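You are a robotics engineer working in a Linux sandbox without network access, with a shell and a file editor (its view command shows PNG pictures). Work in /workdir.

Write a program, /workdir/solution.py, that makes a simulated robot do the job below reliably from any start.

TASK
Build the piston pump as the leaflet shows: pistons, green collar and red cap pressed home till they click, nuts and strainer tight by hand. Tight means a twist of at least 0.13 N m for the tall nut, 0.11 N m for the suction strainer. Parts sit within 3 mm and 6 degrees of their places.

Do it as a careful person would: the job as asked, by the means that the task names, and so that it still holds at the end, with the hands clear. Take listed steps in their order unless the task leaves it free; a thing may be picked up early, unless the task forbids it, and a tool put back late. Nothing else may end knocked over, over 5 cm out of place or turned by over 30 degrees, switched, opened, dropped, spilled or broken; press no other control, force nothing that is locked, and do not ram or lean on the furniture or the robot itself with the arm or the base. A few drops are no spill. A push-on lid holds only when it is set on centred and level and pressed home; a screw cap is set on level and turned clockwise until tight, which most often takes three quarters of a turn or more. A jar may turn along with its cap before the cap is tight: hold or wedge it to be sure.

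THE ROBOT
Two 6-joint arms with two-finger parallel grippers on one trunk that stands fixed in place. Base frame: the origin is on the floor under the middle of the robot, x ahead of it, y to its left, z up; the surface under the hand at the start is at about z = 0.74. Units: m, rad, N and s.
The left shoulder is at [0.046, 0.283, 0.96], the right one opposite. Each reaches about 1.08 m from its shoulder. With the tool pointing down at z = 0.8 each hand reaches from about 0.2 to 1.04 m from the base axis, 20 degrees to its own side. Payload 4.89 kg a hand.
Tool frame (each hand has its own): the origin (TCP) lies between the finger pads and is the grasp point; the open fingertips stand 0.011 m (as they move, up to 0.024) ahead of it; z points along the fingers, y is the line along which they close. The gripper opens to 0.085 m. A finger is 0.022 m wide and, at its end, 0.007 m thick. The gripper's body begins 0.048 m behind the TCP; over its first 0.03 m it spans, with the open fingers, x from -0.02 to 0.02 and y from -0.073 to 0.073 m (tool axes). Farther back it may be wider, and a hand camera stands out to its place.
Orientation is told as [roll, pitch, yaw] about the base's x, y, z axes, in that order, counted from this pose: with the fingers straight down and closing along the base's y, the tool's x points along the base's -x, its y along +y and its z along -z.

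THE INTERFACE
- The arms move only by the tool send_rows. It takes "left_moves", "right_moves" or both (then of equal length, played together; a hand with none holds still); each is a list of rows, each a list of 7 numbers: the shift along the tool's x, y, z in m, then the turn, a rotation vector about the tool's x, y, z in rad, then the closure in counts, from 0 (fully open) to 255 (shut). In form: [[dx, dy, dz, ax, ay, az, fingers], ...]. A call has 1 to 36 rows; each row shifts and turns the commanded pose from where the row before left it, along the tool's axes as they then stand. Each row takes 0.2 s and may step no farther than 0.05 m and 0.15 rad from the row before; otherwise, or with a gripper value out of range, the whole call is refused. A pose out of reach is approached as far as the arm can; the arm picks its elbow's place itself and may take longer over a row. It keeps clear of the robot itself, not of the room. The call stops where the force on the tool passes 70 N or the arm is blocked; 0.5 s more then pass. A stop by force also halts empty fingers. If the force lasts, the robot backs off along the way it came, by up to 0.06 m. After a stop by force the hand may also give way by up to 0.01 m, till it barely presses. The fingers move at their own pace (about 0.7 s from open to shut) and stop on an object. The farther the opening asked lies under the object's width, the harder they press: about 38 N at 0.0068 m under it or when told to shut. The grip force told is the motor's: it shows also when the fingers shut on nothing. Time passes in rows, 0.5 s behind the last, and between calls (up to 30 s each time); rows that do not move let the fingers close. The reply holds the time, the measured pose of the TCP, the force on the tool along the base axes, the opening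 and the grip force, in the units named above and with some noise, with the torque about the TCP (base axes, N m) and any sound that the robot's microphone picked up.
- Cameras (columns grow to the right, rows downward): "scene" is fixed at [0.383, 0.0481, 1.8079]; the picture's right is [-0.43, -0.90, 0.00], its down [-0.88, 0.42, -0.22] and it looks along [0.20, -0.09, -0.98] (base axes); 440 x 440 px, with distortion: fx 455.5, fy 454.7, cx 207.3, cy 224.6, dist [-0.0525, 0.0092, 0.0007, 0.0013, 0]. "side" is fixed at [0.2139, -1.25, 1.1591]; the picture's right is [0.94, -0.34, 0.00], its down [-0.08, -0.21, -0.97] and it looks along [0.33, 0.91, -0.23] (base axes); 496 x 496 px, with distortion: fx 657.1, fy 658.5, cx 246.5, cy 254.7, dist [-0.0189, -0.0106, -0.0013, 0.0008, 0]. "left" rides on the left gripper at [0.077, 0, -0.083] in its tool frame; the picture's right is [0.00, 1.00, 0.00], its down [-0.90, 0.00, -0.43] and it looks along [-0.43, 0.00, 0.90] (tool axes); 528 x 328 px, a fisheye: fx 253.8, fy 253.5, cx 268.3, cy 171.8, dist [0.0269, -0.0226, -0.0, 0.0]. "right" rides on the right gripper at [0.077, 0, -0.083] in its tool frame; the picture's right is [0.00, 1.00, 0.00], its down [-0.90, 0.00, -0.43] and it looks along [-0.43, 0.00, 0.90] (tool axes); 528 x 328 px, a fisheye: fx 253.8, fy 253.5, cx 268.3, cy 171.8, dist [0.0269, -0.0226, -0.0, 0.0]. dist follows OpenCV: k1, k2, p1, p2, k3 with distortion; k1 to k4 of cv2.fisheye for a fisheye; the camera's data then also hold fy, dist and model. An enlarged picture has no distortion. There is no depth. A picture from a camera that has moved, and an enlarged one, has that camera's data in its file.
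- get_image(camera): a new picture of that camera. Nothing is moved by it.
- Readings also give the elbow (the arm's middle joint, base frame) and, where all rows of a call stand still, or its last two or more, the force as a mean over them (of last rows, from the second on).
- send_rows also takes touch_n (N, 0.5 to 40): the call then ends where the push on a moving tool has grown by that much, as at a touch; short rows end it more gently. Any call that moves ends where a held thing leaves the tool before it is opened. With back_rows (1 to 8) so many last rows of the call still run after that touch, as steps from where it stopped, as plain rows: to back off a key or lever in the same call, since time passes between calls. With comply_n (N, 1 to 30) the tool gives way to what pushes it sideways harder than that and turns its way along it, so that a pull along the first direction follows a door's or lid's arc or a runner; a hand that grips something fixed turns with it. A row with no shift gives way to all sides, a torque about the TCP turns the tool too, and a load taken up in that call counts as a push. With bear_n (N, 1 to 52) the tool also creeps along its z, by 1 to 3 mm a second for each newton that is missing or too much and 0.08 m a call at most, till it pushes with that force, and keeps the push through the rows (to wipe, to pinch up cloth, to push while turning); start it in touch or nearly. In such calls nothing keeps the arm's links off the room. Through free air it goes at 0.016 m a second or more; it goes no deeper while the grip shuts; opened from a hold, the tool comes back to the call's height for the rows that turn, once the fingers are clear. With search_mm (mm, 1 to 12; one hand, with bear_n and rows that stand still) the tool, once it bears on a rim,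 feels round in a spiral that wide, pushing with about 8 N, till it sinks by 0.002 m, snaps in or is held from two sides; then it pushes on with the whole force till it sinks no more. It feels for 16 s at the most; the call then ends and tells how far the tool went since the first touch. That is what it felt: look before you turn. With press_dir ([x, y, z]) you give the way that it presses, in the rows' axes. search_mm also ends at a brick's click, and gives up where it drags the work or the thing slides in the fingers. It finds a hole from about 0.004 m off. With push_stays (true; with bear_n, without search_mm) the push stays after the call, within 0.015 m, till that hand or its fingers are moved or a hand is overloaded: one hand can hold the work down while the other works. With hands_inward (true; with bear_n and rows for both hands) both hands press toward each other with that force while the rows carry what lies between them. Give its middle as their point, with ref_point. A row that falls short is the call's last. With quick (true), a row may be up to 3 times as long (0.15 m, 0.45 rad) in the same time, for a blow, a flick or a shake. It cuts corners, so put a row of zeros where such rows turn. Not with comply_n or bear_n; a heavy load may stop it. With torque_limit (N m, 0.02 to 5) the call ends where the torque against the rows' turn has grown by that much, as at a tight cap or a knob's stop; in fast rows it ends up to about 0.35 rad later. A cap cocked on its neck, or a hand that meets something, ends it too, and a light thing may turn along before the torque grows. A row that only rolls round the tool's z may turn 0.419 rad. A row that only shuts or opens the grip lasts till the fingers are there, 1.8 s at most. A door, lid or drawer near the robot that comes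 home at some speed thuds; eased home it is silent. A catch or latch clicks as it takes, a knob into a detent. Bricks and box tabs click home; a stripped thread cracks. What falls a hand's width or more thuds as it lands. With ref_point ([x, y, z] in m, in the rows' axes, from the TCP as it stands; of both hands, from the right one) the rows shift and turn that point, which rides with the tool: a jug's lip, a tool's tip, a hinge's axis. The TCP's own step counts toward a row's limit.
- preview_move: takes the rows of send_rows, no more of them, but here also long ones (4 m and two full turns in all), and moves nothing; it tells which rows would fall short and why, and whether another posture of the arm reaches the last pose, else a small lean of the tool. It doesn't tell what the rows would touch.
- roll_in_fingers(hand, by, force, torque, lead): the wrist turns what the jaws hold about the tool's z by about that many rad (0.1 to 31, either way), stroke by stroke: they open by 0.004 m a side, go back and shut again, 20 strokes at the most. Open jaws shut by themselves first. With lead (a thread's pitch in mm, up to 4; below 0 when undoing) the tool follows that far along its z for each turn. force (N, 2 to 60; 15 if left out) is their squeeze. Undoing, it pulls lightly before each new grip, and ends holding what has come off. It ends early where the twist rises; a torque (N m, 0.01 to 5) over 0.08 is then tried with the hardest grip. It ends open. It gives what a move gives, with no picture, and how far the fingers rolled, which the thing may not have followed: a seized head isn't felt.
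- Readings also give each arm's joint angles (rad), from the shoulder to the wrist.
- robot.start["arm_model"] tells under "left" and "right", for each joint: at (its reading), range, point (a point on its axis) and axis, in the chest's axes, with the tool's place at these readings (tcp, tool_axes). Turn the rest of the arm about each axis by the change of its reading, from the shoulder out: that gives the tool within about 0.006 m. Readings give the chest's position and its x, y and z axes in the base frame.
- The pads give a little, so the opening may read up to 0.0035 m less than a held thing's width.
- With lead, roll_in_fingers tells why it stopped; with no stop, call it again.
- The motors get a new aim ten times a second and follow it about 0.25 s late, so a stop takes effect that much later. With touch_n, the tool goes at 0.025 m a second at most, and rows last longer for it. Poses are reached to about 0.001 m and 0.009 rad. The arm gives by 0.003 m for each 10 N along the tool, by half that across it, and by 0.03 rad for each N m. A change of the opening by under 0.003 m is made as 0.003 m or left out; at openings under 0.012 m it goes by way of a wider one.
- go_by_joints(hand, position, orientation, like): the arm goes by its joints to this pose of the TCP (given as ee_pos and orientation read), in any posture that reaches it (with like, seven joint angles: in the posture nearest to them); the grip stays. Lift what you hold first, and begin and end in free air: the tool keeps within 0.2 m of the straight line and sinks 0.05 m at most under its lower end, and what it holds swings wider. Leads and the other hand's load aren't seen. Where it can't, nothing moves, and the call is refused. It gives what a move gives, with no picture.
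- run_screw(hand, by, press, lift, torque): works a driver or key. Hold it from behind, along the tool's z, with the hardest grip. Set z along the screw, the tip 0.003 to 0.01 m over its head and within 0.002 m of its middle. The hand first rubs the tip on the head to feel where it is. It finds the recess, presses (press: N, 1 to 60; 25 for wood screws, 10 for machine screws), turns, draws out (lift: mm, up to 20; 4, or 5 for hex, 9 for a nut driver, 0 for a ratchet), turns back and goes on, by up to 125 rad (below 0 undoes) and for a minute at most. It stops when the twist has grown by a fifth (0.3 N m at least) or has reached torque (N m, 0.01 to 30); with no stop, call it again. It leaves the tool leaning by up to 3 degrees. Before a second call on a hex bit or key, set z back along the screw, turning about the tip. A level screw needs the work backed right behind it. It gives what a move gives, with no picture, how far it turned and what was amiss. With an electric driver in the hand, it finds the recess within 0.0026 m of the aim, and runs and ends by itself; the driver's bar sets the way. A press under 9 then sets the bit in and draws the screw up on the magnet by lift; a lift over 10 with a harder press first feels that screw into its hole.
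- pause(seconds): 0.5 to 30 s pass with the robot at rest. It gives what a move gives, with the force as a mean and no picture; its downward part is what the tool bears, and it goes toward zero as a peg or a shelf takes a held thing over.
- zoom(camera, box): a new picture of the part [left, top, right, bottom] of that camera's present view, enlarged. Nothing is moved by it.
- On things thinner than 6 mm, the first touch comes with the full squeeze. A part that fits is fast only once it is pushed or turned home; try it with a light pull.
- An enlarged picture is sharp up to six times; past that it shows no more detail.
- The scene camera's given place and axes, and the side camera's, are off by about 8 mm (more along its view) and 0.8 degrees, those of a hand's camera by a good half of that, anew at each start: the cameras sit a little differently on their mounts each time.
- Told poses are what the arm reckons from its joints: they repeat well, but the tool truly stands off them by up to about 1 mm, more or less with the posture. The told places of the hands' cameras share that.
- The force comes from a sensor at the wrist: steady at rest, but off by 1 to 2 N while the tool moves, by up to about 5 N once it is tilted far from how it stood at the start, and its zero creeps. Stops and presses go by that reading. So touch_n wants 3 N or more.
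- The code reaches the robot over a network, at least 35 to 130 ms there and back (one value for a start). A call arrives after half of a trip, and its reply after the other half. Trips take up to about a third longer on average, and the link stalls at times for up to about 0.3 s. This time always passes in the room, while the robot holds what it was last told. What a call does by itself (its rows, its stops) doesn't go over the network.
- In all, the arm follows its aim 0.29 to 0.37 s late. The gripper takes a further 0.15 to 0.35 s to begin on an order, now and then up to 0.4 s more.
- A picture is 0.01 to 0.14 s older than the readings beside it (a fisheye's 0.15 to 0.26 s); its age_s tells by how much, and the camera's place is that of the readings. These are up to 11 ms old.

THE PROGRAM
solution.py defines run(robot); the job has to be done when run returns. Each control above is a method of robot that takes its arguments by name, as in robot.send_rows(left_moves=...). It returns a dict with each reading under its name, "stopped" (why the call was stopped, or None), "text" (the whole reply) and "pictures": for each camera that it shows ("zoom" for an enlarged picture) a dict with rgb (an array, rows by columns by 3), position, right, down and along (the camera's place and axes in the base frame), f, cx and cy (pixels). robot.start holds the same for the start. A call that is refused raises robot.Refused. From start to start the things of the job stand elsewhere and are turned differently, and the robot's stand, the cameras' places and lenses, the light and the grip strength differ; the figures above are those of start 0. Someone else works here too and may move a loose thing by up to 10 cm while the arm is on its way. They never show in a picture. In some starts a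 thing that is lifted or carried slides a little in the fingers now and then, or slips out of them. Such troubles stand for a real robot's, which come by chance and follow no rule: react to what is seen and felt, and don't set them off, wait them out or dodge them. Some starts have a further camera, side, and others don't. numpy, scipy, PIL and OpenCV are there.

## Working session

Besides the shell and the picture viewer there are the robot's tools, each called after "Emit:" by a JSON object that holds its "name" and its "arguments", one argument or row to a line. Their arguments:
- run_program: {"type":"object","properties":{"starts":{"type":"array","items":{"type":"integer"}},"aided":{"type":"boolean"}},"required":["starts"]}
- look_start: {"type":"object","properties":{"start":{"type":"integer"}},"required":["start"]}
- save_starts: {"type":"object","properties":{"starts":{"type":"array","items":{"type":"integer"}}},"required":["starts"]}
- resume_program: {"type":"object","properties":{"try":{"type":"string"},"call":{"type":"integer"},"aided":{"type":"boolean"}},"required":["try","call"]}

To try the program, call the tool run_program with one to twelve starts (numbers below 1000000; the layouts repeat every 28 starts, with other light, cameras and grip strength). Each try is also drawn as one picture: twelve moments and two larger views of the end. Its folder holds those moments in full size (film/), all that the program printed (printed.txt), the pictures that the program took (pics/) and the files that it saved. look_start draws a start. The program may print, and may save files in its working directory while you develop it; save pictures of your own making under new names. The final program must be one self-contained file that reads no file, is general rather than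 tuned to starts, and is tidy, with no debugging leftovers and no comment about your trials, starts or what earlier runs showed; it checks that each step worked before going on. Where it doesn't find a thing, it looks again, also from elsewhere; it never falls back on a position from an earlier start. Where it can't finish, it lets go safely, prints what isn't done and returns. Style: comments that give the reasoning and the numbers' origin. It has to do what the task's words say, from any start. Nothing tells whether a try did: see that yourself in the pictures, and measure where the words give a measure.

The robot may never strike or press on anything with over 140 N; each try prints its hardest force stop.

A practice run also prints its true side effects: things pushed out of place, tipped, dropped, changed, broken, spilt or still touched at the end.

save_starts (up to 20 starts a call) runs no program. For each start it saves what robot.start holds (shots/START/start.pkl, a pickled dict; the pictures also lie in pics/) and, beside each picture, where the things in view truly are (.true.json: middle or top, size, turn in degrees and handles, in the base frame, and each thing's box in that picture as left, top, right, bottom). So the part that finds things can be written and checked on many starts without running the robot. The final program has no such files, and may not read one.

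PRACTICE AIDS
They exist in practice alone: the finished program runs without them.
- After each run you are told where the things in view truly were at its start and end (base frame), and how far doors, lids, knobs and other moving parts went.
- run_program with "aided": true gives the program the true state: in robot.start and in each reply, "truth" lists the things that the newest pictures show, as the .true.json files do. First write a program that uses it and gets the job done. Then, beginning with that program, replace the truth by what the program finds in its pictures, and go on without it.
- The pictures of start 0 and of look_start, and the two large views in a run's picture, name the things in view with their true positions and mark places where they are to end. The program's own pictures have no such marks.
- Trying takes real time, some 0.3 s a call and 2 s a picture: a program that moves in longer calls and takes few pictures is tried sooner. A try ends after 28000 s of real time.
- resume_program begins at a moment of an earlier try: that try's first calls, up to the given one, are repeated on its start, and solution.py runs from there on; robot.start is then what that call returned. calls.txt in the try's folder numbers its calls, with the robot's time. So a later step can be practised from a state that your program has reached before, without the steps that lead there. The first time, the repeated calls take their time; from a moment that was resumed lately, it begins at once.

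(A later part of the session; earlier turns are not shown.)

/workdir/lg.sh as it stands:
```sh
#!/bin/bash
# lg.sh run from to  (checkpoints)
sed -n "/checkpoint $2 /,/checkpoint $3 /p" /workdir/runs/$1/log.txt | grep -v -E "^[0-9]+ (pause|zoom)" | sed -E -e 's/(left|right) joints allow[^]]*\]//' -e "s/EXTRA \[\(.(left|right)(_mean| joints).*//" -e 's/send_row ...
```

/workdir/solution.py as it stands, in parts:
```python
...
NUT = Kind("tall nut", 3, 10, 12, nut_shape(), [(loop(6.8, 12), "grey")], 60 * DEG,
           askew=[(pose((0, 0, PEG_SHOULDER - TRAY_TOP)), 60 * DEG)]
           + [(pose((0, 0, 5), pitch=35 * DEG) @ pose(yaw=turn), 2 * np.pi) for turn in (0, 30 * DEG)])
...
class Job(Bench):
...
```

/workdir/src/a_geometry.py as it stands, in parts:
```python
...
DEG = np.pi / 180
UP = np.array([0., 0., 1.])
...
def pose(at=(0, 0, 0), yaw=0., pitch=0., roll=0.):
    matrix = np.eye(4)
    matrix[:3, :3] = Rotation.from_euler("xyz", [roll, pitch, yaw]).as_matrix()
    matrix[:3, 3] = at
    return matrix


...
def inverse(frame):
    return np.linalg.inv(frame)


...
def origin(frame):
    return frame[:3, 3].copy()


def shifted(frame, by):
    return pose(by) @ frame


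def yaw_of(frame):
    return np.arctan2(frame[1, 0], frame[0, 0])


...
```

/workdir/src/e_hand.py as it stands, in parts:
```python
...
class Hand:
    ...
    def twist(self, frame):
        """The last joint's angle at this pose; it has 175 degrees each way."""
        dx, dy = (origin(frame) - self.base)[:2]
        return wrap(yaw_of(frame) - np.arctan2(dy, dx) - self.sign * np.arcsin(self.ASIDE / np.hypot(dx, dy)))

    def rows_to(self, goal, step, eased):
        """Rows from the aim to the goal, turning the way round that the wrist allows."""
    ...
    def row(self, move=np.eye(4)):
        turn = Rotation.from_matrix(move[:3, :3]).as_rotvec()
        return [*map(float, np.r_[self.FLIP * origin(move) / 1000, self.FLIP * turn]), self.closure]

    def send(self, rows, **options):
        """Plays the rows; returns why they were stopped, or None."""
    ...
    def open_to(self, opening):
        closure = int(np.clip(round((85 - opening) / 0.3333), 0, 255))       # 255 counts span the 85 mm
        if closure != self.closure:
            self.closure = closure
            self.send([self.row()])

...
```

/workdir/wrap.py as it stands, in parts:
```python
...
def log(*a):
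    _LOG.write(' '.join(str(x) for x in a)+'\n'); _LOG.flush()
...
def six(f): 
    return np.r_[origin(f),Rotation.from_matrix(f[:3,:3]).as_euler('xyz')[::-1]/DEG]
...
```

```bash
cd /workdir && W=230 ./lg.sh 018_start3 14 19 | grep -v "c=0 \|scan 0.[89]. q 0.[45]"
```

```text
==== checkpoint 14 call 397 real 291s
 fit@400 tall nut scan 0.94 q 0.88 in housing [-14.1 -224. 16. 62.1 0. -0.] in hand [0.5 -1.2 -92.2 61.6 0. -0.5]
401 right=1 c=174 | t694 at[-13.9 -223.2 108.2 0.5 0.4 0.2] err[0.1 0. 0.2] F[-0.4 0.5 0.8] Tq[-0.08 -0.05 -0.01] w26.9 f0.1 
402 right=2 c=174 | t696 at[-14.1 -224. 59.2 2.1 0. 0.1] err[-0. 0.1 0.8] F[0.3 0.8 0.6] Tq[-0.1 0.05 0.03] w26.9 f0.0 
 fit@404 tall nut scan 0.95 q 0.94 in housing [-13.9 -224. 16. 62.2 0. -0.] in hand [0.2 -0.1 -42.3 60.2 0.2 0.]
405 right=5 touch_n=5.0 c=174 | t699 at[-14.2 -223.9 44.4 2.1 -0.1 0.1] err[-0.1 0.2 -0.] F[-0.5 0.2 0.7] Tq[-0.05 -0.08 0.] w26.9 f0.0 
406 right=1 c=255 | t700 at[-14.1 -223.8 44.3 2.1 0.1 -0.4] err[-0. 0.3 -0.1] F[-0.4 0.4 0.9] Tq[-0.08 -0.07 0.02] w17.2 f33.7 
407 right=15 c=255 | t704 at[27.9 47.8 134.6 0.1 0.2 -0.4] err[0.4 0.2 -0.7] F[0.2 0.7 1.] Tq[-0.11 0.03 -0.01] w17.2 f33.7 
 fit@409 tall nut scan 0.71 q 0.79 in housing [28.6 47.8 105.9 60.1 -0.6 -1.1] in hand [0.8 0.2 -28.8 60.1 -1.1 -1.]
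410 right=1 c=255 | t706 at[28.2 48.2 130.1 0.1 1.4 -0.5] err[0.9 0.6 -0.7] F[0.4 0.8 0.9] Tq[-0.13 0.05 0.01] w17.2 f33.3 
411 right=1 c=255 | t708 at[28.1 48.1 130. 0.1 1.4 -0.5] err[0.8 0.5 -0.8] F[0.3 0.9 1.] Tq[-0.14 0.04 0.01] w17.2 f34.0 
412 right=1 c=255 | t708 at[27.1 48.2 131.1 0.1 1.4 -0.5] err[-0.2 0.6 0.3] F[0.1 0.6 0.4] Tq[-0.09 0.02 0.] w17.2 f33.8 
413 right=11 touch_n=7 c=255 | t711 at[28. 47.9 124.6 -0. 1.4 -0.5] err[0.7 0.3 9.8] F[-0.1 0.9 2.8] Tq[-0.18 -0.06 0.] w17.2 f34.1 || stopped in row 8: TOUCH EXTRA [('stopped in row 8 (right hand)', "the force on the tool changed
414 roll_in_fingers hand=right by=31 torque=0.2 lead=1.5 | t775 at[28.5 48. 120.6 -130.2 -0.9 -1.3] err[0.5 0.1 -4.] F[0.3 -0.4 0.3] Tq[0.05 0.07 0.] w26.0 f0.0 || fingers rolled: 17.977 / strokes: 7 EXTRA [('fingers rolled', 17.9
415 roll_in_fingers hand=right by=31 torque=0.2 lead=1.5 | t838 at[28.5 48.1 117.1 -129.9 -1. -1.5] err[0. 0.1 -3.5] F[-0.9 0. 0.5] Tq[-0.02 -0.14 0.] w26.0 f0.2 || fingers rolled: 15.708 / strokes: 6 EXTRA [('fingers rolled', 15.
416 roll_in_fingers hand=right by=31 torque=0.2 lead=1.5 | t897 at[28.1 47.8 114.1 -9.3 1.2 -0.3] err[-0.4 -0.3 -3.] F[-0.3 1.2 1.2] Tq[-0.19 -0.04 0.01] w26.5 f0.0 || fingers rolled: 11.118 / strokes: 6 / stopped: the twist at th
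417 right=1 c=183 | t898 at[28.1 47.8 114.1 -9.3 1.2 -0.3] err[0. 0. 0.] F[-0.2 1.5 1.1] Tq[-0.23 -0.02 0.] w23.1 f0.1 
418 right=1 c=183 | t900 at[28.2 47.6 127.3 -9.3 1.1 -0.3] err[0.1 -0.2 0.2] F[-0.1 0.8 0.4] Tq[-0.13 -0.02 -0.01] w23.1 f0.0 
419 right=4 c=183 | t901 at[-25.8 -0.1 167.9 -0.3 0. 0.2] err[0. -0.3 0.1] F[-0.3 1. 0.6] Tq[-0.14 -0.06 -0.01] w23.1 f0.1 
 housing moved [-0.02 0.39 0.15]
 fit@424 tall nut scan 0.81 q 0.79 in housing [27.5 47.6 84.9 53.7 0. 0.] in hand [52.8 48.1 -82.8 54.2 0.1 -0.]
==== checkpoint 15 call 424 real 713s
 fit@427 tall nut scan 0.91 q 0.88 in housing [49. -210.5 16. 6.6 0. -0.] in hand [-0.4 -0.7 -92.9 6. -0.3 -0.1]
428 right=1 c=174 | t912 at[50. -210. 108.9 0.6 0.3 0.1] err[0.7 0.1 0.6] F[-0.2 0.6 1.1] Tq[-0.13 -0.04 0.01] w27.3 f0.1 
429 right=2 c=174 | t913 at[49.4 -210.5 58.5 6.8 0. -0.1] err[0.3 0.1 0.1] F[0. 0.2 1.2] Tq[-0.05 0. 0.02] w27.3 f0.1 
 fit@431 tall nut scan 0.95 q 0.93 in housing [49.1 -210.7 16. 6.4 0. -0.] in hand [-0.2 -0.2 -42.5 -0.4 0.1 0.1]
432 right=5 touch_n=5.0 c=174 | t916 at[49.5 -210.6 44.2 6.8 -0.1 -0.1] err[0.4 -0. -0.2] F[0.7 0.5 1.3] Tq[-0.08 0.1 0.01] w27.3 f0.0 
433 right=1 c=255 | t918 at[49.5 -210.6 44.1 6.8 -0.1 -0.1] err[0.4 -0. -0.3] F[0.5 0.8 1.2] Tq[-0.12 0.08 0.01] w17.2 f33.9 
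434 right=11 c=255 | t921 at[28.1 -47.3 134.5 0.4 0. -0.2] err[0.2 0.3 -0.6] F[-0.6 0.2 0.9] Tq[-0.07 -0.1 0.] w17.2 f33.8 
 fit@436 tall nut scan 0.67 q 0.76 in housing [29. -47.7 105.1 -0.3 -2.6 -0.] in hand [0.9 -0.1 -29.4 -0.3 -2.6 0.1]
437 right=1 c=255 | t923 at[28.5 -47.2 131.6 -0.1 2.6 -0.1] err[0.5 0.3 0.2] F[-0.7 0.6 1.] Tq[-0.11 -0.1 0.01] w17.2 f33.4 
438 right=11 touch_n=7 c=255 | t925 at[28.5 -48. 124.2 -0.2 2.7 -0.2] err[0.5 -0.5 8.8] F[0.2 0. 0.9] Tq[-0.01 -0.06 -0.01] w17.2 f33.5 || stopped in row 7: TOUCH EXTRA [('stopped in row 7 (right hand)', "the force on the tool cha
439 roll_in_fingers hand=right by=31 torque=0.2 lead=1.5 | t987 at[28.1 -47.9 121.3 -106.4 -1.2 -2.] err[-0.4 0.1 -2.9] F[-0.6 -0.1 0.8] Tq[0. -0.11 0.] w26.5 f0.0 || fingers rolled: 11.065 / strokes: 8 / stopped: the twist at the
440 right=1 c=183 | t989 at[28.1 -47.9 121.4 -106.4 -1.2 -2.] err[0. 0. 0.1] F[-0.4 -0.1 0.8] Tq[-0.01 -0.08 0.] w23.1 f0.1 
441 right=1 c=183 | t990 at[27.9 -48.2 134.1 -106.4 -1.2 -2.] err[-0.2 -0.3 -0.2] F[-0.2 0.6 0.6] Tq[-0.09 0. -0.03] w23.1 f0.0 
442 right=21 c=183 | t995 at[-25.7 0.8 167.7 -0.5 0. -0.] err[0.1 0.5 -0.1] F[-0.1 -0.1 0.6] Tq[0. -0.02 -0.01] w23.1 f0.1 
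 housing moved [-0.16 0.05 0.01]
 fit@447 tall nut scan 0.68 q 0.66 in housing [26.5 -47.1 94. 18. -0. 0.] in hand [52.5 -47.5 -73.6 18.5 -0. 0.]
==== checkpoint 16 call 447 real 879s
 fit@450 tall nut scan 0.93 q 0.90 in housing [28.4 -253.2 16. 27.2 0. -0.] in hand [7. 0.4 -100. 7.1 -0.2 -0.]
451 right=1 c=174 | t1006 at[22.3 -255.8 116. 20.1 0.2 -0.] err[-0.3 -0.1 0.1] F[-0.1 -0.2 0.5] Tq[0. -0.02 0.01] w27.5 f0.0 
452 right=10 c=174 | t1009 at[27.9 -253.4 58.8 -33. 0.3 -0.1] err[-0.4 -0.2 0.4] F[-0.8 0.7 0.9] Tq[-0.11 -0.11 0.] w27.5 f0.0 
 fit@454 tall nut scan 0.84 q 0.85 in housing [28.3 -253.1 16. 27.2 0. -0.] in hand [0.4 0.5 -43. 60.1 -0.2 -0.2]
455 right=5 touch_n=5.0 c=174 | t1012 at[27.8 -253.1 44.3 -32.9 0.3 -0.1] err[-0.5 0.1 -0.1] F[0.1 0.5 0.9] Tq[-0.12 0.02 0.02] w27.5 f0.0 
456 right=1 c=255 | t1014 at[27.7 -253.1 44.4 -32.9 -0.2 0.1] err[-0.6 0.1 -0.] F[-0.6 0. 1.1] Tq[-0.04 -0.11 0.02] w16.8 f33.9 
457 right=14 c=255 | t1017 at[-55. -11.8 136.3 0. -0.3 0.4] err[-0.6 -0.3 0.9] F[-0.2 0.5 0.5] Tq[-0.09 -0.02 -0.01] w16.8 f34.0 
 fit@459 tall nut scan 0.65 q 0.77 in housing [-53.8 -11.6 107.1 60.1 -0.7 -0.8] in hand [0.8 0. -29.2 60.2 -0.3 -0.7]
460 right=1 c=255 | t1020 at[-54.5 -11.8 131.8 -0.1 0.8 0.1] err[-0.2 -0.2 0.6] F[-0.2 0.4 0.7] Tq[-0.06 0. 0.] w16.8 f33.7 
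461 right=11 touch_n=7 c=255 | t1022 at[-54.2 -11.3 124.5 -0.1 0.7 0.1] err[0.1 0.3 9.3] F[0.3 0.1 0.6] Tq[0.02 -0.1 0.01] w16.8 f33.8 || stopped in row 7: TOUCH EXTRA [('stopped in row 7 (right hand)', "the force on the tool chan
462 roll_in_fingers hand=right by=31 torque=0.2 lead=1.5 | t1080 at[-53.7 -11.7 123.1 -18.3 1. 0.6] err[0.5 -0.4 -1.4] F[-0.5 0.6 1.4] Tq[-0.1 -0.07 0.] w26.5 f0.1 || fingers rolled: 9.547 / strokes: 7 / stopped: the twist at the 
463 right=1 c=183 | t1082 at[-53.7 -11.7 123.1 -18.3 1. 0.6] err[0. 0. 0.] F[-0.6 0.6 1.3] Tq[-0.1 -0.08 0.] w23.1 f0.0 
464 right=1 c=183 | t1083 at[-53.7 -11.8 136.3 -18.3 1. 0.6] err[0. -0.1 0.2] F[0.3 0.3 0.8] Tq[-0.08 0.04 0.01] w23.1 f0.1 
465 right=5 c=183 | t1084 at[-26.3 -0.1 167.8 -0.5 -0.2 0.1] err[-0.4 -0.4 -0.] F[0. 0.5 0.4] Tq[-0.07 0.01 0.] w23.1 f0.0 
 housing moved [-0.4 -0.12 -0.1]
 fit@470 tall nut scan 0.80 q 0.76 in housing [-53.8 -11.5 93.3 42.5 -0. 0.] in hand [-28.1 -11.8 -74.4 42.9 0.2 0.1]
==== checkpoint 17 call 470 real 1023s
 fit@473 red cap scan 0.93 q 0.92 in housing [-199.5 -305.4 0. -0.4 0. -0.] in hand [1.5 -0.5 -95.2 0. -0.1 -0.1]
474 right=1 c=165 | t1096 at[-200.8 -305.1 95.2 -0.4 0.1 0.1] err[-0.1 0.3 0.1] F[0.3 -0.1 0.6] Tq[-0.02 0.03 -0.01] w30.0 f0.2 
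475 right=2 c=165 | t1097 at[-199.5 -305.6 45.2 -0.4 0.1 0.1] err[-0. -0.2 -0.1] F[-0.1 0.4 0.7] Tq[-0.08 -0.02 0.01] w30.0 f0.1 
 fit@477 red cap scan 0.87 q 0.87 in housing [-199.1 -305.4 0. -0.4 -0. -0.] in hand [0.7 -0. -45.1 0. -0.1 -0.1]
478 right=6 touch_n=5.0 c=165 | t1101 at[-199.5 -305.3 28.8 -0.4 0.1 0.1] err[-0. 0.1 0.5] F[0.6 0.4 1.3] Tq[-0.09 0.09 0.] w30.0 f0.1 
479 right=1 c=255 | t1102 at[-199.5 -305.3 28.7 -0.4 0.1 0.1] err[-0. 0.1 0.4] F[0.8 0.3 1.2] Tq[-0.08 0.12 0.] w19.9 f34.4 
480 right=18 c=255 | t1107 at[-27.9 38.7 139.5 0. 0.1 0.1] err[-0.1 0.6 -0.3] F[-0.2 -0.1 0.8] Tq[0. -0.01 -0.01] w19.9 f33.9 
 fit@482 red cap scan 0.63 q 0.67 in housing [-27.1 38.4 110.4 0.1 -0.6 -0.] in hand [0.8 -0.4 -29.1 0. -0.7 -0.1]
483 right=1 c=255 | t1109 at[-27.9 38.4 135.4 0.1 0.6 0.2] err[0.4 0. 0.2] F[-0.2 0.3 0.4] Tq[-0.06 -0.03 -0.01] w19.9 f33.6 
484 right=11 touch_n=7 c=255 | t1111 at[-26.9 39.3 131. 0.1 0.3 0.3] err[1.4 0.9 11.3] F[1.5 0.8 1.8] Tq[-0.08 0.05 0.02] w19.9 f33.7 || stopped in row 7: TOUCH EXTRA [('stopped in row 7 (right hand)', "the force on the tool chang
485 right=8 bear_n=9 search_mm=3.5 press_dir=[-0. -0. 1.] c=255 | t1114 at[-26. 39. 122.5 0.2 0.6 0.8] err[0.9 -0.3 -8.5] F[-1.2 0.4 4.2] Tq[-0.04 0.07 -0.01] w19.9 f33.4 || the right tool went since the first touch: [0.0009, 0.00
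486 right=1 c=174 | t1116 at[-26.3 39.2 121.5 0.2 0.6 0.8] err[-0.3 0.2 -1.] F[0.3 0.2 1.1] Tq[-0.06 0.05 0.] w26.9 f0.2 
487 right=1 c=174 | t1117 at[-26.1 38.8 137.1 0.2 0.6 0.8] err[-0.1 -0.2 -1.4] F[0. 0.6 1.] Tq[-0.11 0. -0.01] w26.9 f0.1 
488 right=1 c=174 | t1118 at[-27.9 38.7 137.2 0.2 0.2 0.2] err[-0.1 0.6 0.6] F[0.1 0.1 0.5] Tq[-0.04 0.03 -0.02] w26.9 f0.0 
489 right=1 c=255 | t1119 at[-27.9 38.7 137.2 0.2 -0.3 0.1] err[-0.1 0.3 0.3] F[0.5 0.5 0.5] Tq[-0.09 0.09 -0.01] w0.0 f27.0 
490 right=15 touch_n=25 c=255 | t1122 at[-27.8 38.4 133.1 0.2 -0.2 0.1] err[0. -0. 18.5] F[-0.5 0. 3.2] Tq[-0.02 0. 0.01] w0.0 f26.8 || heard: snap / stopped in row 11: TOUCH EXTRA [('heard', 'snap'), ('stopped in row 11 (right ha
491 right=1 c=255 | t1123 at[-27.9 38.2 135.6 0.2 0.2 -0.2] err[-0.1 0.1 -1.] F[0.2 0.3 0.7] Tq[-0.08 0.03 0.] w0.0 f26.6 
492 right=3 c=255 | t1125 at[-26.2 0.3 167.6 -0.4 0. -0.] err[-0.3 0.1 -0.2] F[-0.5 0.7 1.] Tq[-0.14 -0.07 -0.01] w0.0 f26.7 
 housing moved [-0.13 0.05 -0.03]
 fit@497 red cap scan 0.80 q 0.60 in housing [-27.8 39.1 95. 0. -0.1 -0.1] in hand [-2.6 39. -72.7 0.5 -0.1 -0.1]
==== checkpoint 18 call 497 real 1071s
 fit@500 suction strainer scan 0.78 q 0.66 in housing [-88.7 -210.4 0. -0.4 0. -0.] in hand [0.6 0.1 -117.4 0. 0. 0.]
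501 right=1 c=125 | t1135 at[-89.3 -210.5 117.4 -0.4 0. -0.] err[-0.3 -0.2 0.1] F[0.4 -0.1 1.3] Tq[-0.01 0.04 0.] w43.3 f0.0 
502 right=2 c=125 | t1136 at[-88.1 -210.4 67. -0.4 0.1 -0.] err[0.6 -0. 0.1] F[-0.2 0.1 1.3] Tq[-0.05 -0.05 0.] w43.3 f0.0 
 fit@504 suction strainer scan 0.76 q 0.69 in housing [-88.9 -210.7 0. -0.4 0. -0.] in hand [-0.7 -0.2 -67.2 -0. 0. 0.]
505 right=8 touch_n=5.0 c=125 | t1140 at[-88.2 -210.5 44.8 -0.4 0.1 -0.] err[0.5 -0.1 0.4] F[-0.2 0.4 1.1] Tq[-0.07 -0.04 -0.01] w43.3 f0.0 
506 right=1 c=255 | t1141 at[-88.2 -210.5 44.9 -0.4 0. -0.] err[0.5 -0.1 0.5] F[-0.8 0.6 1.2] Tq[-0.09 -0.11 0.] w33.2 f34.1 
507 right=14 c=255 | t1145 at[47.8 0.2 147.9 -0.1 -0.1 0.2] err[0.3 0.2 0.] F[0.4 0. 1.1] Tq[-0.03 0.05 0.] w33.2 f34.2 
 fit@509 suction strainer scan 0.72 q 0.63 in housing [47.5 0.1 103. -0.1 0.1 0.2] in hand [-0.4 -0. -45. 0. 0.3 -0.]
510 right=1 c=255 | t1148 at[47.8 -0. 143.7 -0.1 -0.1 0.2] err[0.6 -0.1 0.7] F[0.1 0.6 0.4] Tq[-0.11 0. -0.02] w33.2 f33.6 
511 right=1 c=255 | t1149 at[47.8 -0. 143.9 -0.1 -0.1 0.2] err[0.6 -0.1 0.9] F[0.1 0.9 0.7] Tq[-0.14 0. -0.02] w33.2 f34.0 
512 right=1 c=255 | t1150 at[47.5 -0.8 142.7 -0.1 -0.6 -0.] err[0.3 -0.9 -0.3] F[0.5 0.5 0.8] Tq[-0.09 0.07 -0.01] w33.2 f32.7 
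513 right=8 touch_n=7 c=255 | t1152 at[47.1 0.7 138.3 -0.1 -0.5 -0.] err[-0.1 0.6 7.3] F[-0.2 0.6 2.6] Tq[-0.09 0.08 0.01] w33.2 f33.6 || stopped in row 7: TOUCH EXTRA [('stopped in row 7 (right hand)', "the force on the tool chan
514 roll_in_fingers hand=right by=31 torque=0.17 lead=1.5 | t1212 at[49.2 2.6 135.4 -129.5 -0. 0.2] err[2.1 1.9 -2.9] F[-0.6 0.1 0.6] Tq[-0.04 -0.09 0.01] w48.7 f0.1 || fingers rolled: 14.835 / strokes: 6 EXTRA [('fingers rolled',
515 roll_in_fingers hand=right by=31 torque=0.17 lead=1.5 | t1252 at[49.1 2.3 135.2 -47.2 -0.2 0.2] err[-0.1 -0.3 -0.2] F[0.3 -0.3 0.8] Tq[0.03 0.05 0.02] w49.6 f0.2 || fingers rolled: 5.288 / strokes: 4 / stopped: the twist at th
516 right=1 c=134 | t1254 at[49.1 2.3 135.2 -47.2 -0.2 0.2] err[0. 0. 0.] F[0.4 -0.1 0.8] Tq[0. 0.07 0.01] w40.3 f0.0 
517 right=1 c=134 | t1254 at[49. 2.3 156.4 -47.2 -0.2 0.3] err[-0.1 0. -0.3] F[-0.1 0.1 0.7] Tq[-0.04 0. -0.01] w40.3 f0.0 
518 right=9 c=134 | t1257 at[-26.2 0.5 167.7 -0.4 -0.2 -0.2] err[-0.4 0.3 -0.1] F[0. 0.9 1.5] Tq[-0.12 0.02 0.] w40.3 f0.1 
 housing moved [0.27 0. -0.09]
 fit@523 suction strainer scan 0.57 q 0.32 in housing [47. 1. 88.1 0. 0. 0.] in hand [72.9 1. -79.9 0.3 0.2 0.2]
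==== checkpoint 19 call 523 real 1293s
```

```bash
cd /workdir && ls runs/019_start3 runs/018_start3 | head -60; cat runs/019_start3/printed.txt | head; grep -n "roll_in" runs/018_start3/log.txt | cut -c1-900; tail -5 runs/018_start3/calls.txt
```

```text
runs/018_start3:
calls.txt
film
film.png
fits
log.txt
pics
printed.txt
solution.py
state10.pkl
state11.pkl
state12.pkl
state13.pkl
state14.pkl
state15.pkl
state16.pkl
state17.pkl
state18.pkl
state19.pkl

runs/019_start3:
calls.txt
film
film.png
fits
log.txt
pics
printed.txt
solution.py
state15.pkl
state16.pkl
state17.pkl
fitted 17 calls 517 real 609
193:414 roll_in_fingers hand=right by=31 torque=0.2 lead=1.5 | t775 at[  28.5   48.   120.6 -130.2   -0.9   -1.3] err[ 0.5  0.1 -4. ] F[ 0.3 -0.4  0.3] Tq[0.05 0.07 0.  ] w26.0 f0.0 || fingers rolled: 17.977 / strokes: 7 EXTRA [('fingers rolled', 17.977), ('strokes', 7)]
194:415 roll_in_fingers hand=right by=31 torque=0.2 lead=1.5 | t838 at[  28.5   48.1  117.1 -129.9   -1.    -1.5] err[ 0.   0.1 -3.5] F[-0.9  0.   0.5] Tq[-0.02 -0.14  0.  ] w26.0 f0.2 || fingers rolled: 15.708 / strokes: 6 EXTRA [('fingers rolled', 15.708), ('strokes', 6)]
195:416 roll_in_fingers hand=right by=31 torque=0.2 lead=1.5 | t897 at[ 28.1  47.8 114.1  -9.3   1.2  -0.3] err[-0.4 -0.3 -3. ] F[-0.3  1.2  1.2] Tq[-0.19 -0.04  0.01] w26.5 f0.0 || fingers rolled: 11.118 / strokes: 6 / stopped: the twist at the wrist rose to the torque asked for EXTRA [('fingers rolled', 11.118), ('strokes', 6)]
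227:439 roll_in_fingers hand=right by=31 torque=0.2 lead=1.5 | t987 at[  28.1  -47.9  121.3 -106.4   -1.2   -2. ] err[-0.4  0.1 -2.9] F[-0.6 -0.1  0.8] Tq[ 0.   -0.11  0.  ] w26.5 f0.0 || fingers rolled: 11.065 / strokes: 8 / stopped: the twist at the wrist rose to the torque asked for EXTRA [('fingers rolled', 11.065), ('strokes', 8)]
259:462 roll_in_fingers hand=right by=31 torque=0.2 lead=1.5 | t1080 at[-53.7 -11.7 123.1 -18.3   1.    0.6] err[ 0.5 -0.4 -1.4] F[-0.5  0.6  1.4] Tq[-0.1  -0.07  0.  ] w26.5 f0.1 || fingers rolled: 9.547 / strokes: 7 / stopped: the twist at the wrist rose to the torque asked for EXTRA [('fingers rolled', 9.547), ('strokes', 7)]
323:514 roll_in_fingers hand=right by=31 torque=0.17 lead=1.5 | t1212 at[  49.2    2.6  135.4 -129.5   -0.     0.2] err[ 2.1  1.9 -2.9] F[-0.6  0.1  0.6] Tq[-0.04 -0.09  0.01] w48.7 f0.1 || fingers rolled: 14.835 / strokes: 6 EXTRA [('fingers rolled', 14.835), ('strokes', 6)]
324:515 roll_in_fingers hand=right by=31 torque=0.17 lead=1.5 | t1252 at[ 49.1   2.3 135.2 -47.2  -0.2   0.2] err[-0.1 -0.3 -0.2] F[ 0.3 -0.3  0.8] Tq[0.03 0.05 0.02] w49.6 f0.2 || fingers rolled: 5.288 / strokes: 4 / stopped: the twist at the wrist rose to the torque asked for EXTRA [('fingers rolled', 5.288), ('strokes', 4)]
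519 1258.9 s send_rows
520 1260.0 s pause
521 1260.2 s zoom
522 1261.5 s pause
523 1261.6 s zoom
```

```bash
cd /workdir && cat > x_nut.py <<'EOF'
def _spin(hand,angle,pace=0.41):
    n=int(np.ceil(abs(angle)/pace)); hand.aim=hand.aim@pose(yaw=angle)
    return [hand.row(pose(yaw=angle/n))]*n
def _grip(hand,opening):
    hand.closure=int(np.clip(round((85-opening)/0.3333),0,255)); return [hand.row()]
_m=Job.measure
def _measure(self,hand,kind,held):
    _m(self,hand,kind,held); log('  held',six(held)); return held
Job.measure=_measure
_p=Job.placing
def _placing(self,hand,step,held):
    if step.torque:
        at=origin(hand.housing@step.place)
        return pose(at,150*DEG-hand.twist(pose(at))+yaw_of(held))@inverse(held)
    return _p(self,hand,step,held)
Job.placing=_placing
_rd=Hand.read
def _read(s,r):
    s.torque=r[s.side+'_wrist_torque'][2]; return _rd(s,r)
Hand.read=_read
def _screw(self,hand,step):
    w=17 if step.kind is NUT else 33.4
    axis=hand.housing@step.place; start=shifted(hand.aim,-UP*1.2)
    rows=[r for k in range(1,7) for r in hand.rows_to(shifted(axis@pose(yaw=-48*DEG*k)@inverse(axis)@start,-UP*0.2*k),2,False)]
    stop=hand.send(rows,torque_limit=0.12); turned=288*DEG
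    z=origin(hand.pose)[2]
    while not stop and turned<60:
        rows=_grip(hand,w+9)+_spin(hand,300*DEG)
        z-=1.25
        rows+=hand.rows_to(pose((*origin(axis)[:2],z+0.6),yaw_of(hand.aim)),5,False)+[hand.row()]+_grip(hand,w-3)
        hand.send(rows); t0=hand.twist(hand.pose)
        fast=turned<(36 if step.kind is NUT else 0)
        stop=hand.send(_spin(hand,-300*DEG,0.41 if fast else 0.146),torque_limit=0.08)
        turned+=t0-hand.twist(hand.pose); log('   turned',turned,'torque',hand.torque)
    hand.open_to(0)
    for _ in range(25):
        if hand.torque>0.22: break
        hand.send(_spin(hand,-0.04)); log('   torque',hand.torque)
Job.screw=_screw
EOF
./build.py 19 018_start3 14 +x_nut.py
```

```text
resume 018_start3 call 397
```

Emit:
{"name": "resume_program", "arguments": {
  "try": "018_start3",
  "call": 397
}}

```text
start 3: the program ran to its end; ended at 1128 s after 236 calls; force stops 0; side effects: none; picture: runs/020_start3/film.png
truly, at the start (base frame, m): main bearing middle [0.403, -0.112, 0.746], turned -72.0 degrees; camshaft middle [0.382, -0.312, 0.772], turned 37.0 degrees; cam bearing middle [0.522, 0.231, 0.747], turned 147.0 degrees; pump element middle [0.578, 0.064, 0.753], turned -146.0 degrees; transfer tube middle [0.475, -0.013, 0.755], turned -137.0 degrees; pump element middle [0.636, 0.002, 0.753], turned 161.0 degrees; transfer tube middle [0.338, -0.2, 0.755], turned -99.0 degrees; pump element middle [0.429, 0.189, 0.753], turned -153.0 degrees; transfer tube middle [0.372, -0.204, 0.755], turned 168.0 degrees; collector ring middle [0.661, -0.489, 0.755], turned -82.0 degrees; sprung piston middle [0.635, 0.166, 0.758], turned -90.0 degrees; tall nut middle [0.586, -0.325, 0.762],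 turned -55.0 degrees; sprung piston middle [0.635, 0.12, 0.758], turned -90.0 degrees; tall nut middle [0.523, -0.339, 0.762], turned -57.0 degrees; sprung piston middle [0.635, 0.074, 0.758], turned -90.0 degrees; tall nut middle [0.566, -0.368, 0.762], turned -93.0 degrees
truly, at the end (base frame, m): main bearing middle [0.535, -0.116, 0.773], turned 7.0 degrees; camshaft middle [0.535, -0.118, 0.789], turned -81.0 degrees; cam bearing middle [0.536, -0.118, 0.788], turned 154.0 degrees; pump element middle [0.585, -0.116, 0.787], turned 173.0 degrees; transfer tube middle [0.578, -0.116, 0.808], turned 147.0 degrees; pump element middle [0.509, -0.16, 0.787], turned 52.0 degrees; transfer tube middle [0.512, -0.078, 0.808], turned -99.0 degrees; pump element middle [0.509, -0.072, 0.787], turned -59.0 degrees; collector ring middle [0.535, -0.115, 0.832], turned -90.0 degrees; tall nut middle [0.562, -0.163, 0.839], turned 134.0 degrees; tall nut middle [0.562, -0.068, 0.831], turned 71.0 degrees; sprung piston middle [0.568, -0.116, 0.788], turned -89.0 degrees; tall nut middle [0.481, -0.127, 0.839], turned -146.0 degrees; lock collar middle [0.535, -0.116, 0.8], turned 115.0 degrees; suction strainer middle [0.583, -0.113, 0.851], turned 32.0 degrees; outlet cap middle [0.508, -0.076, 0.841], turned -159.0 degrees
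fitted 19 calls 633 real 1076
```

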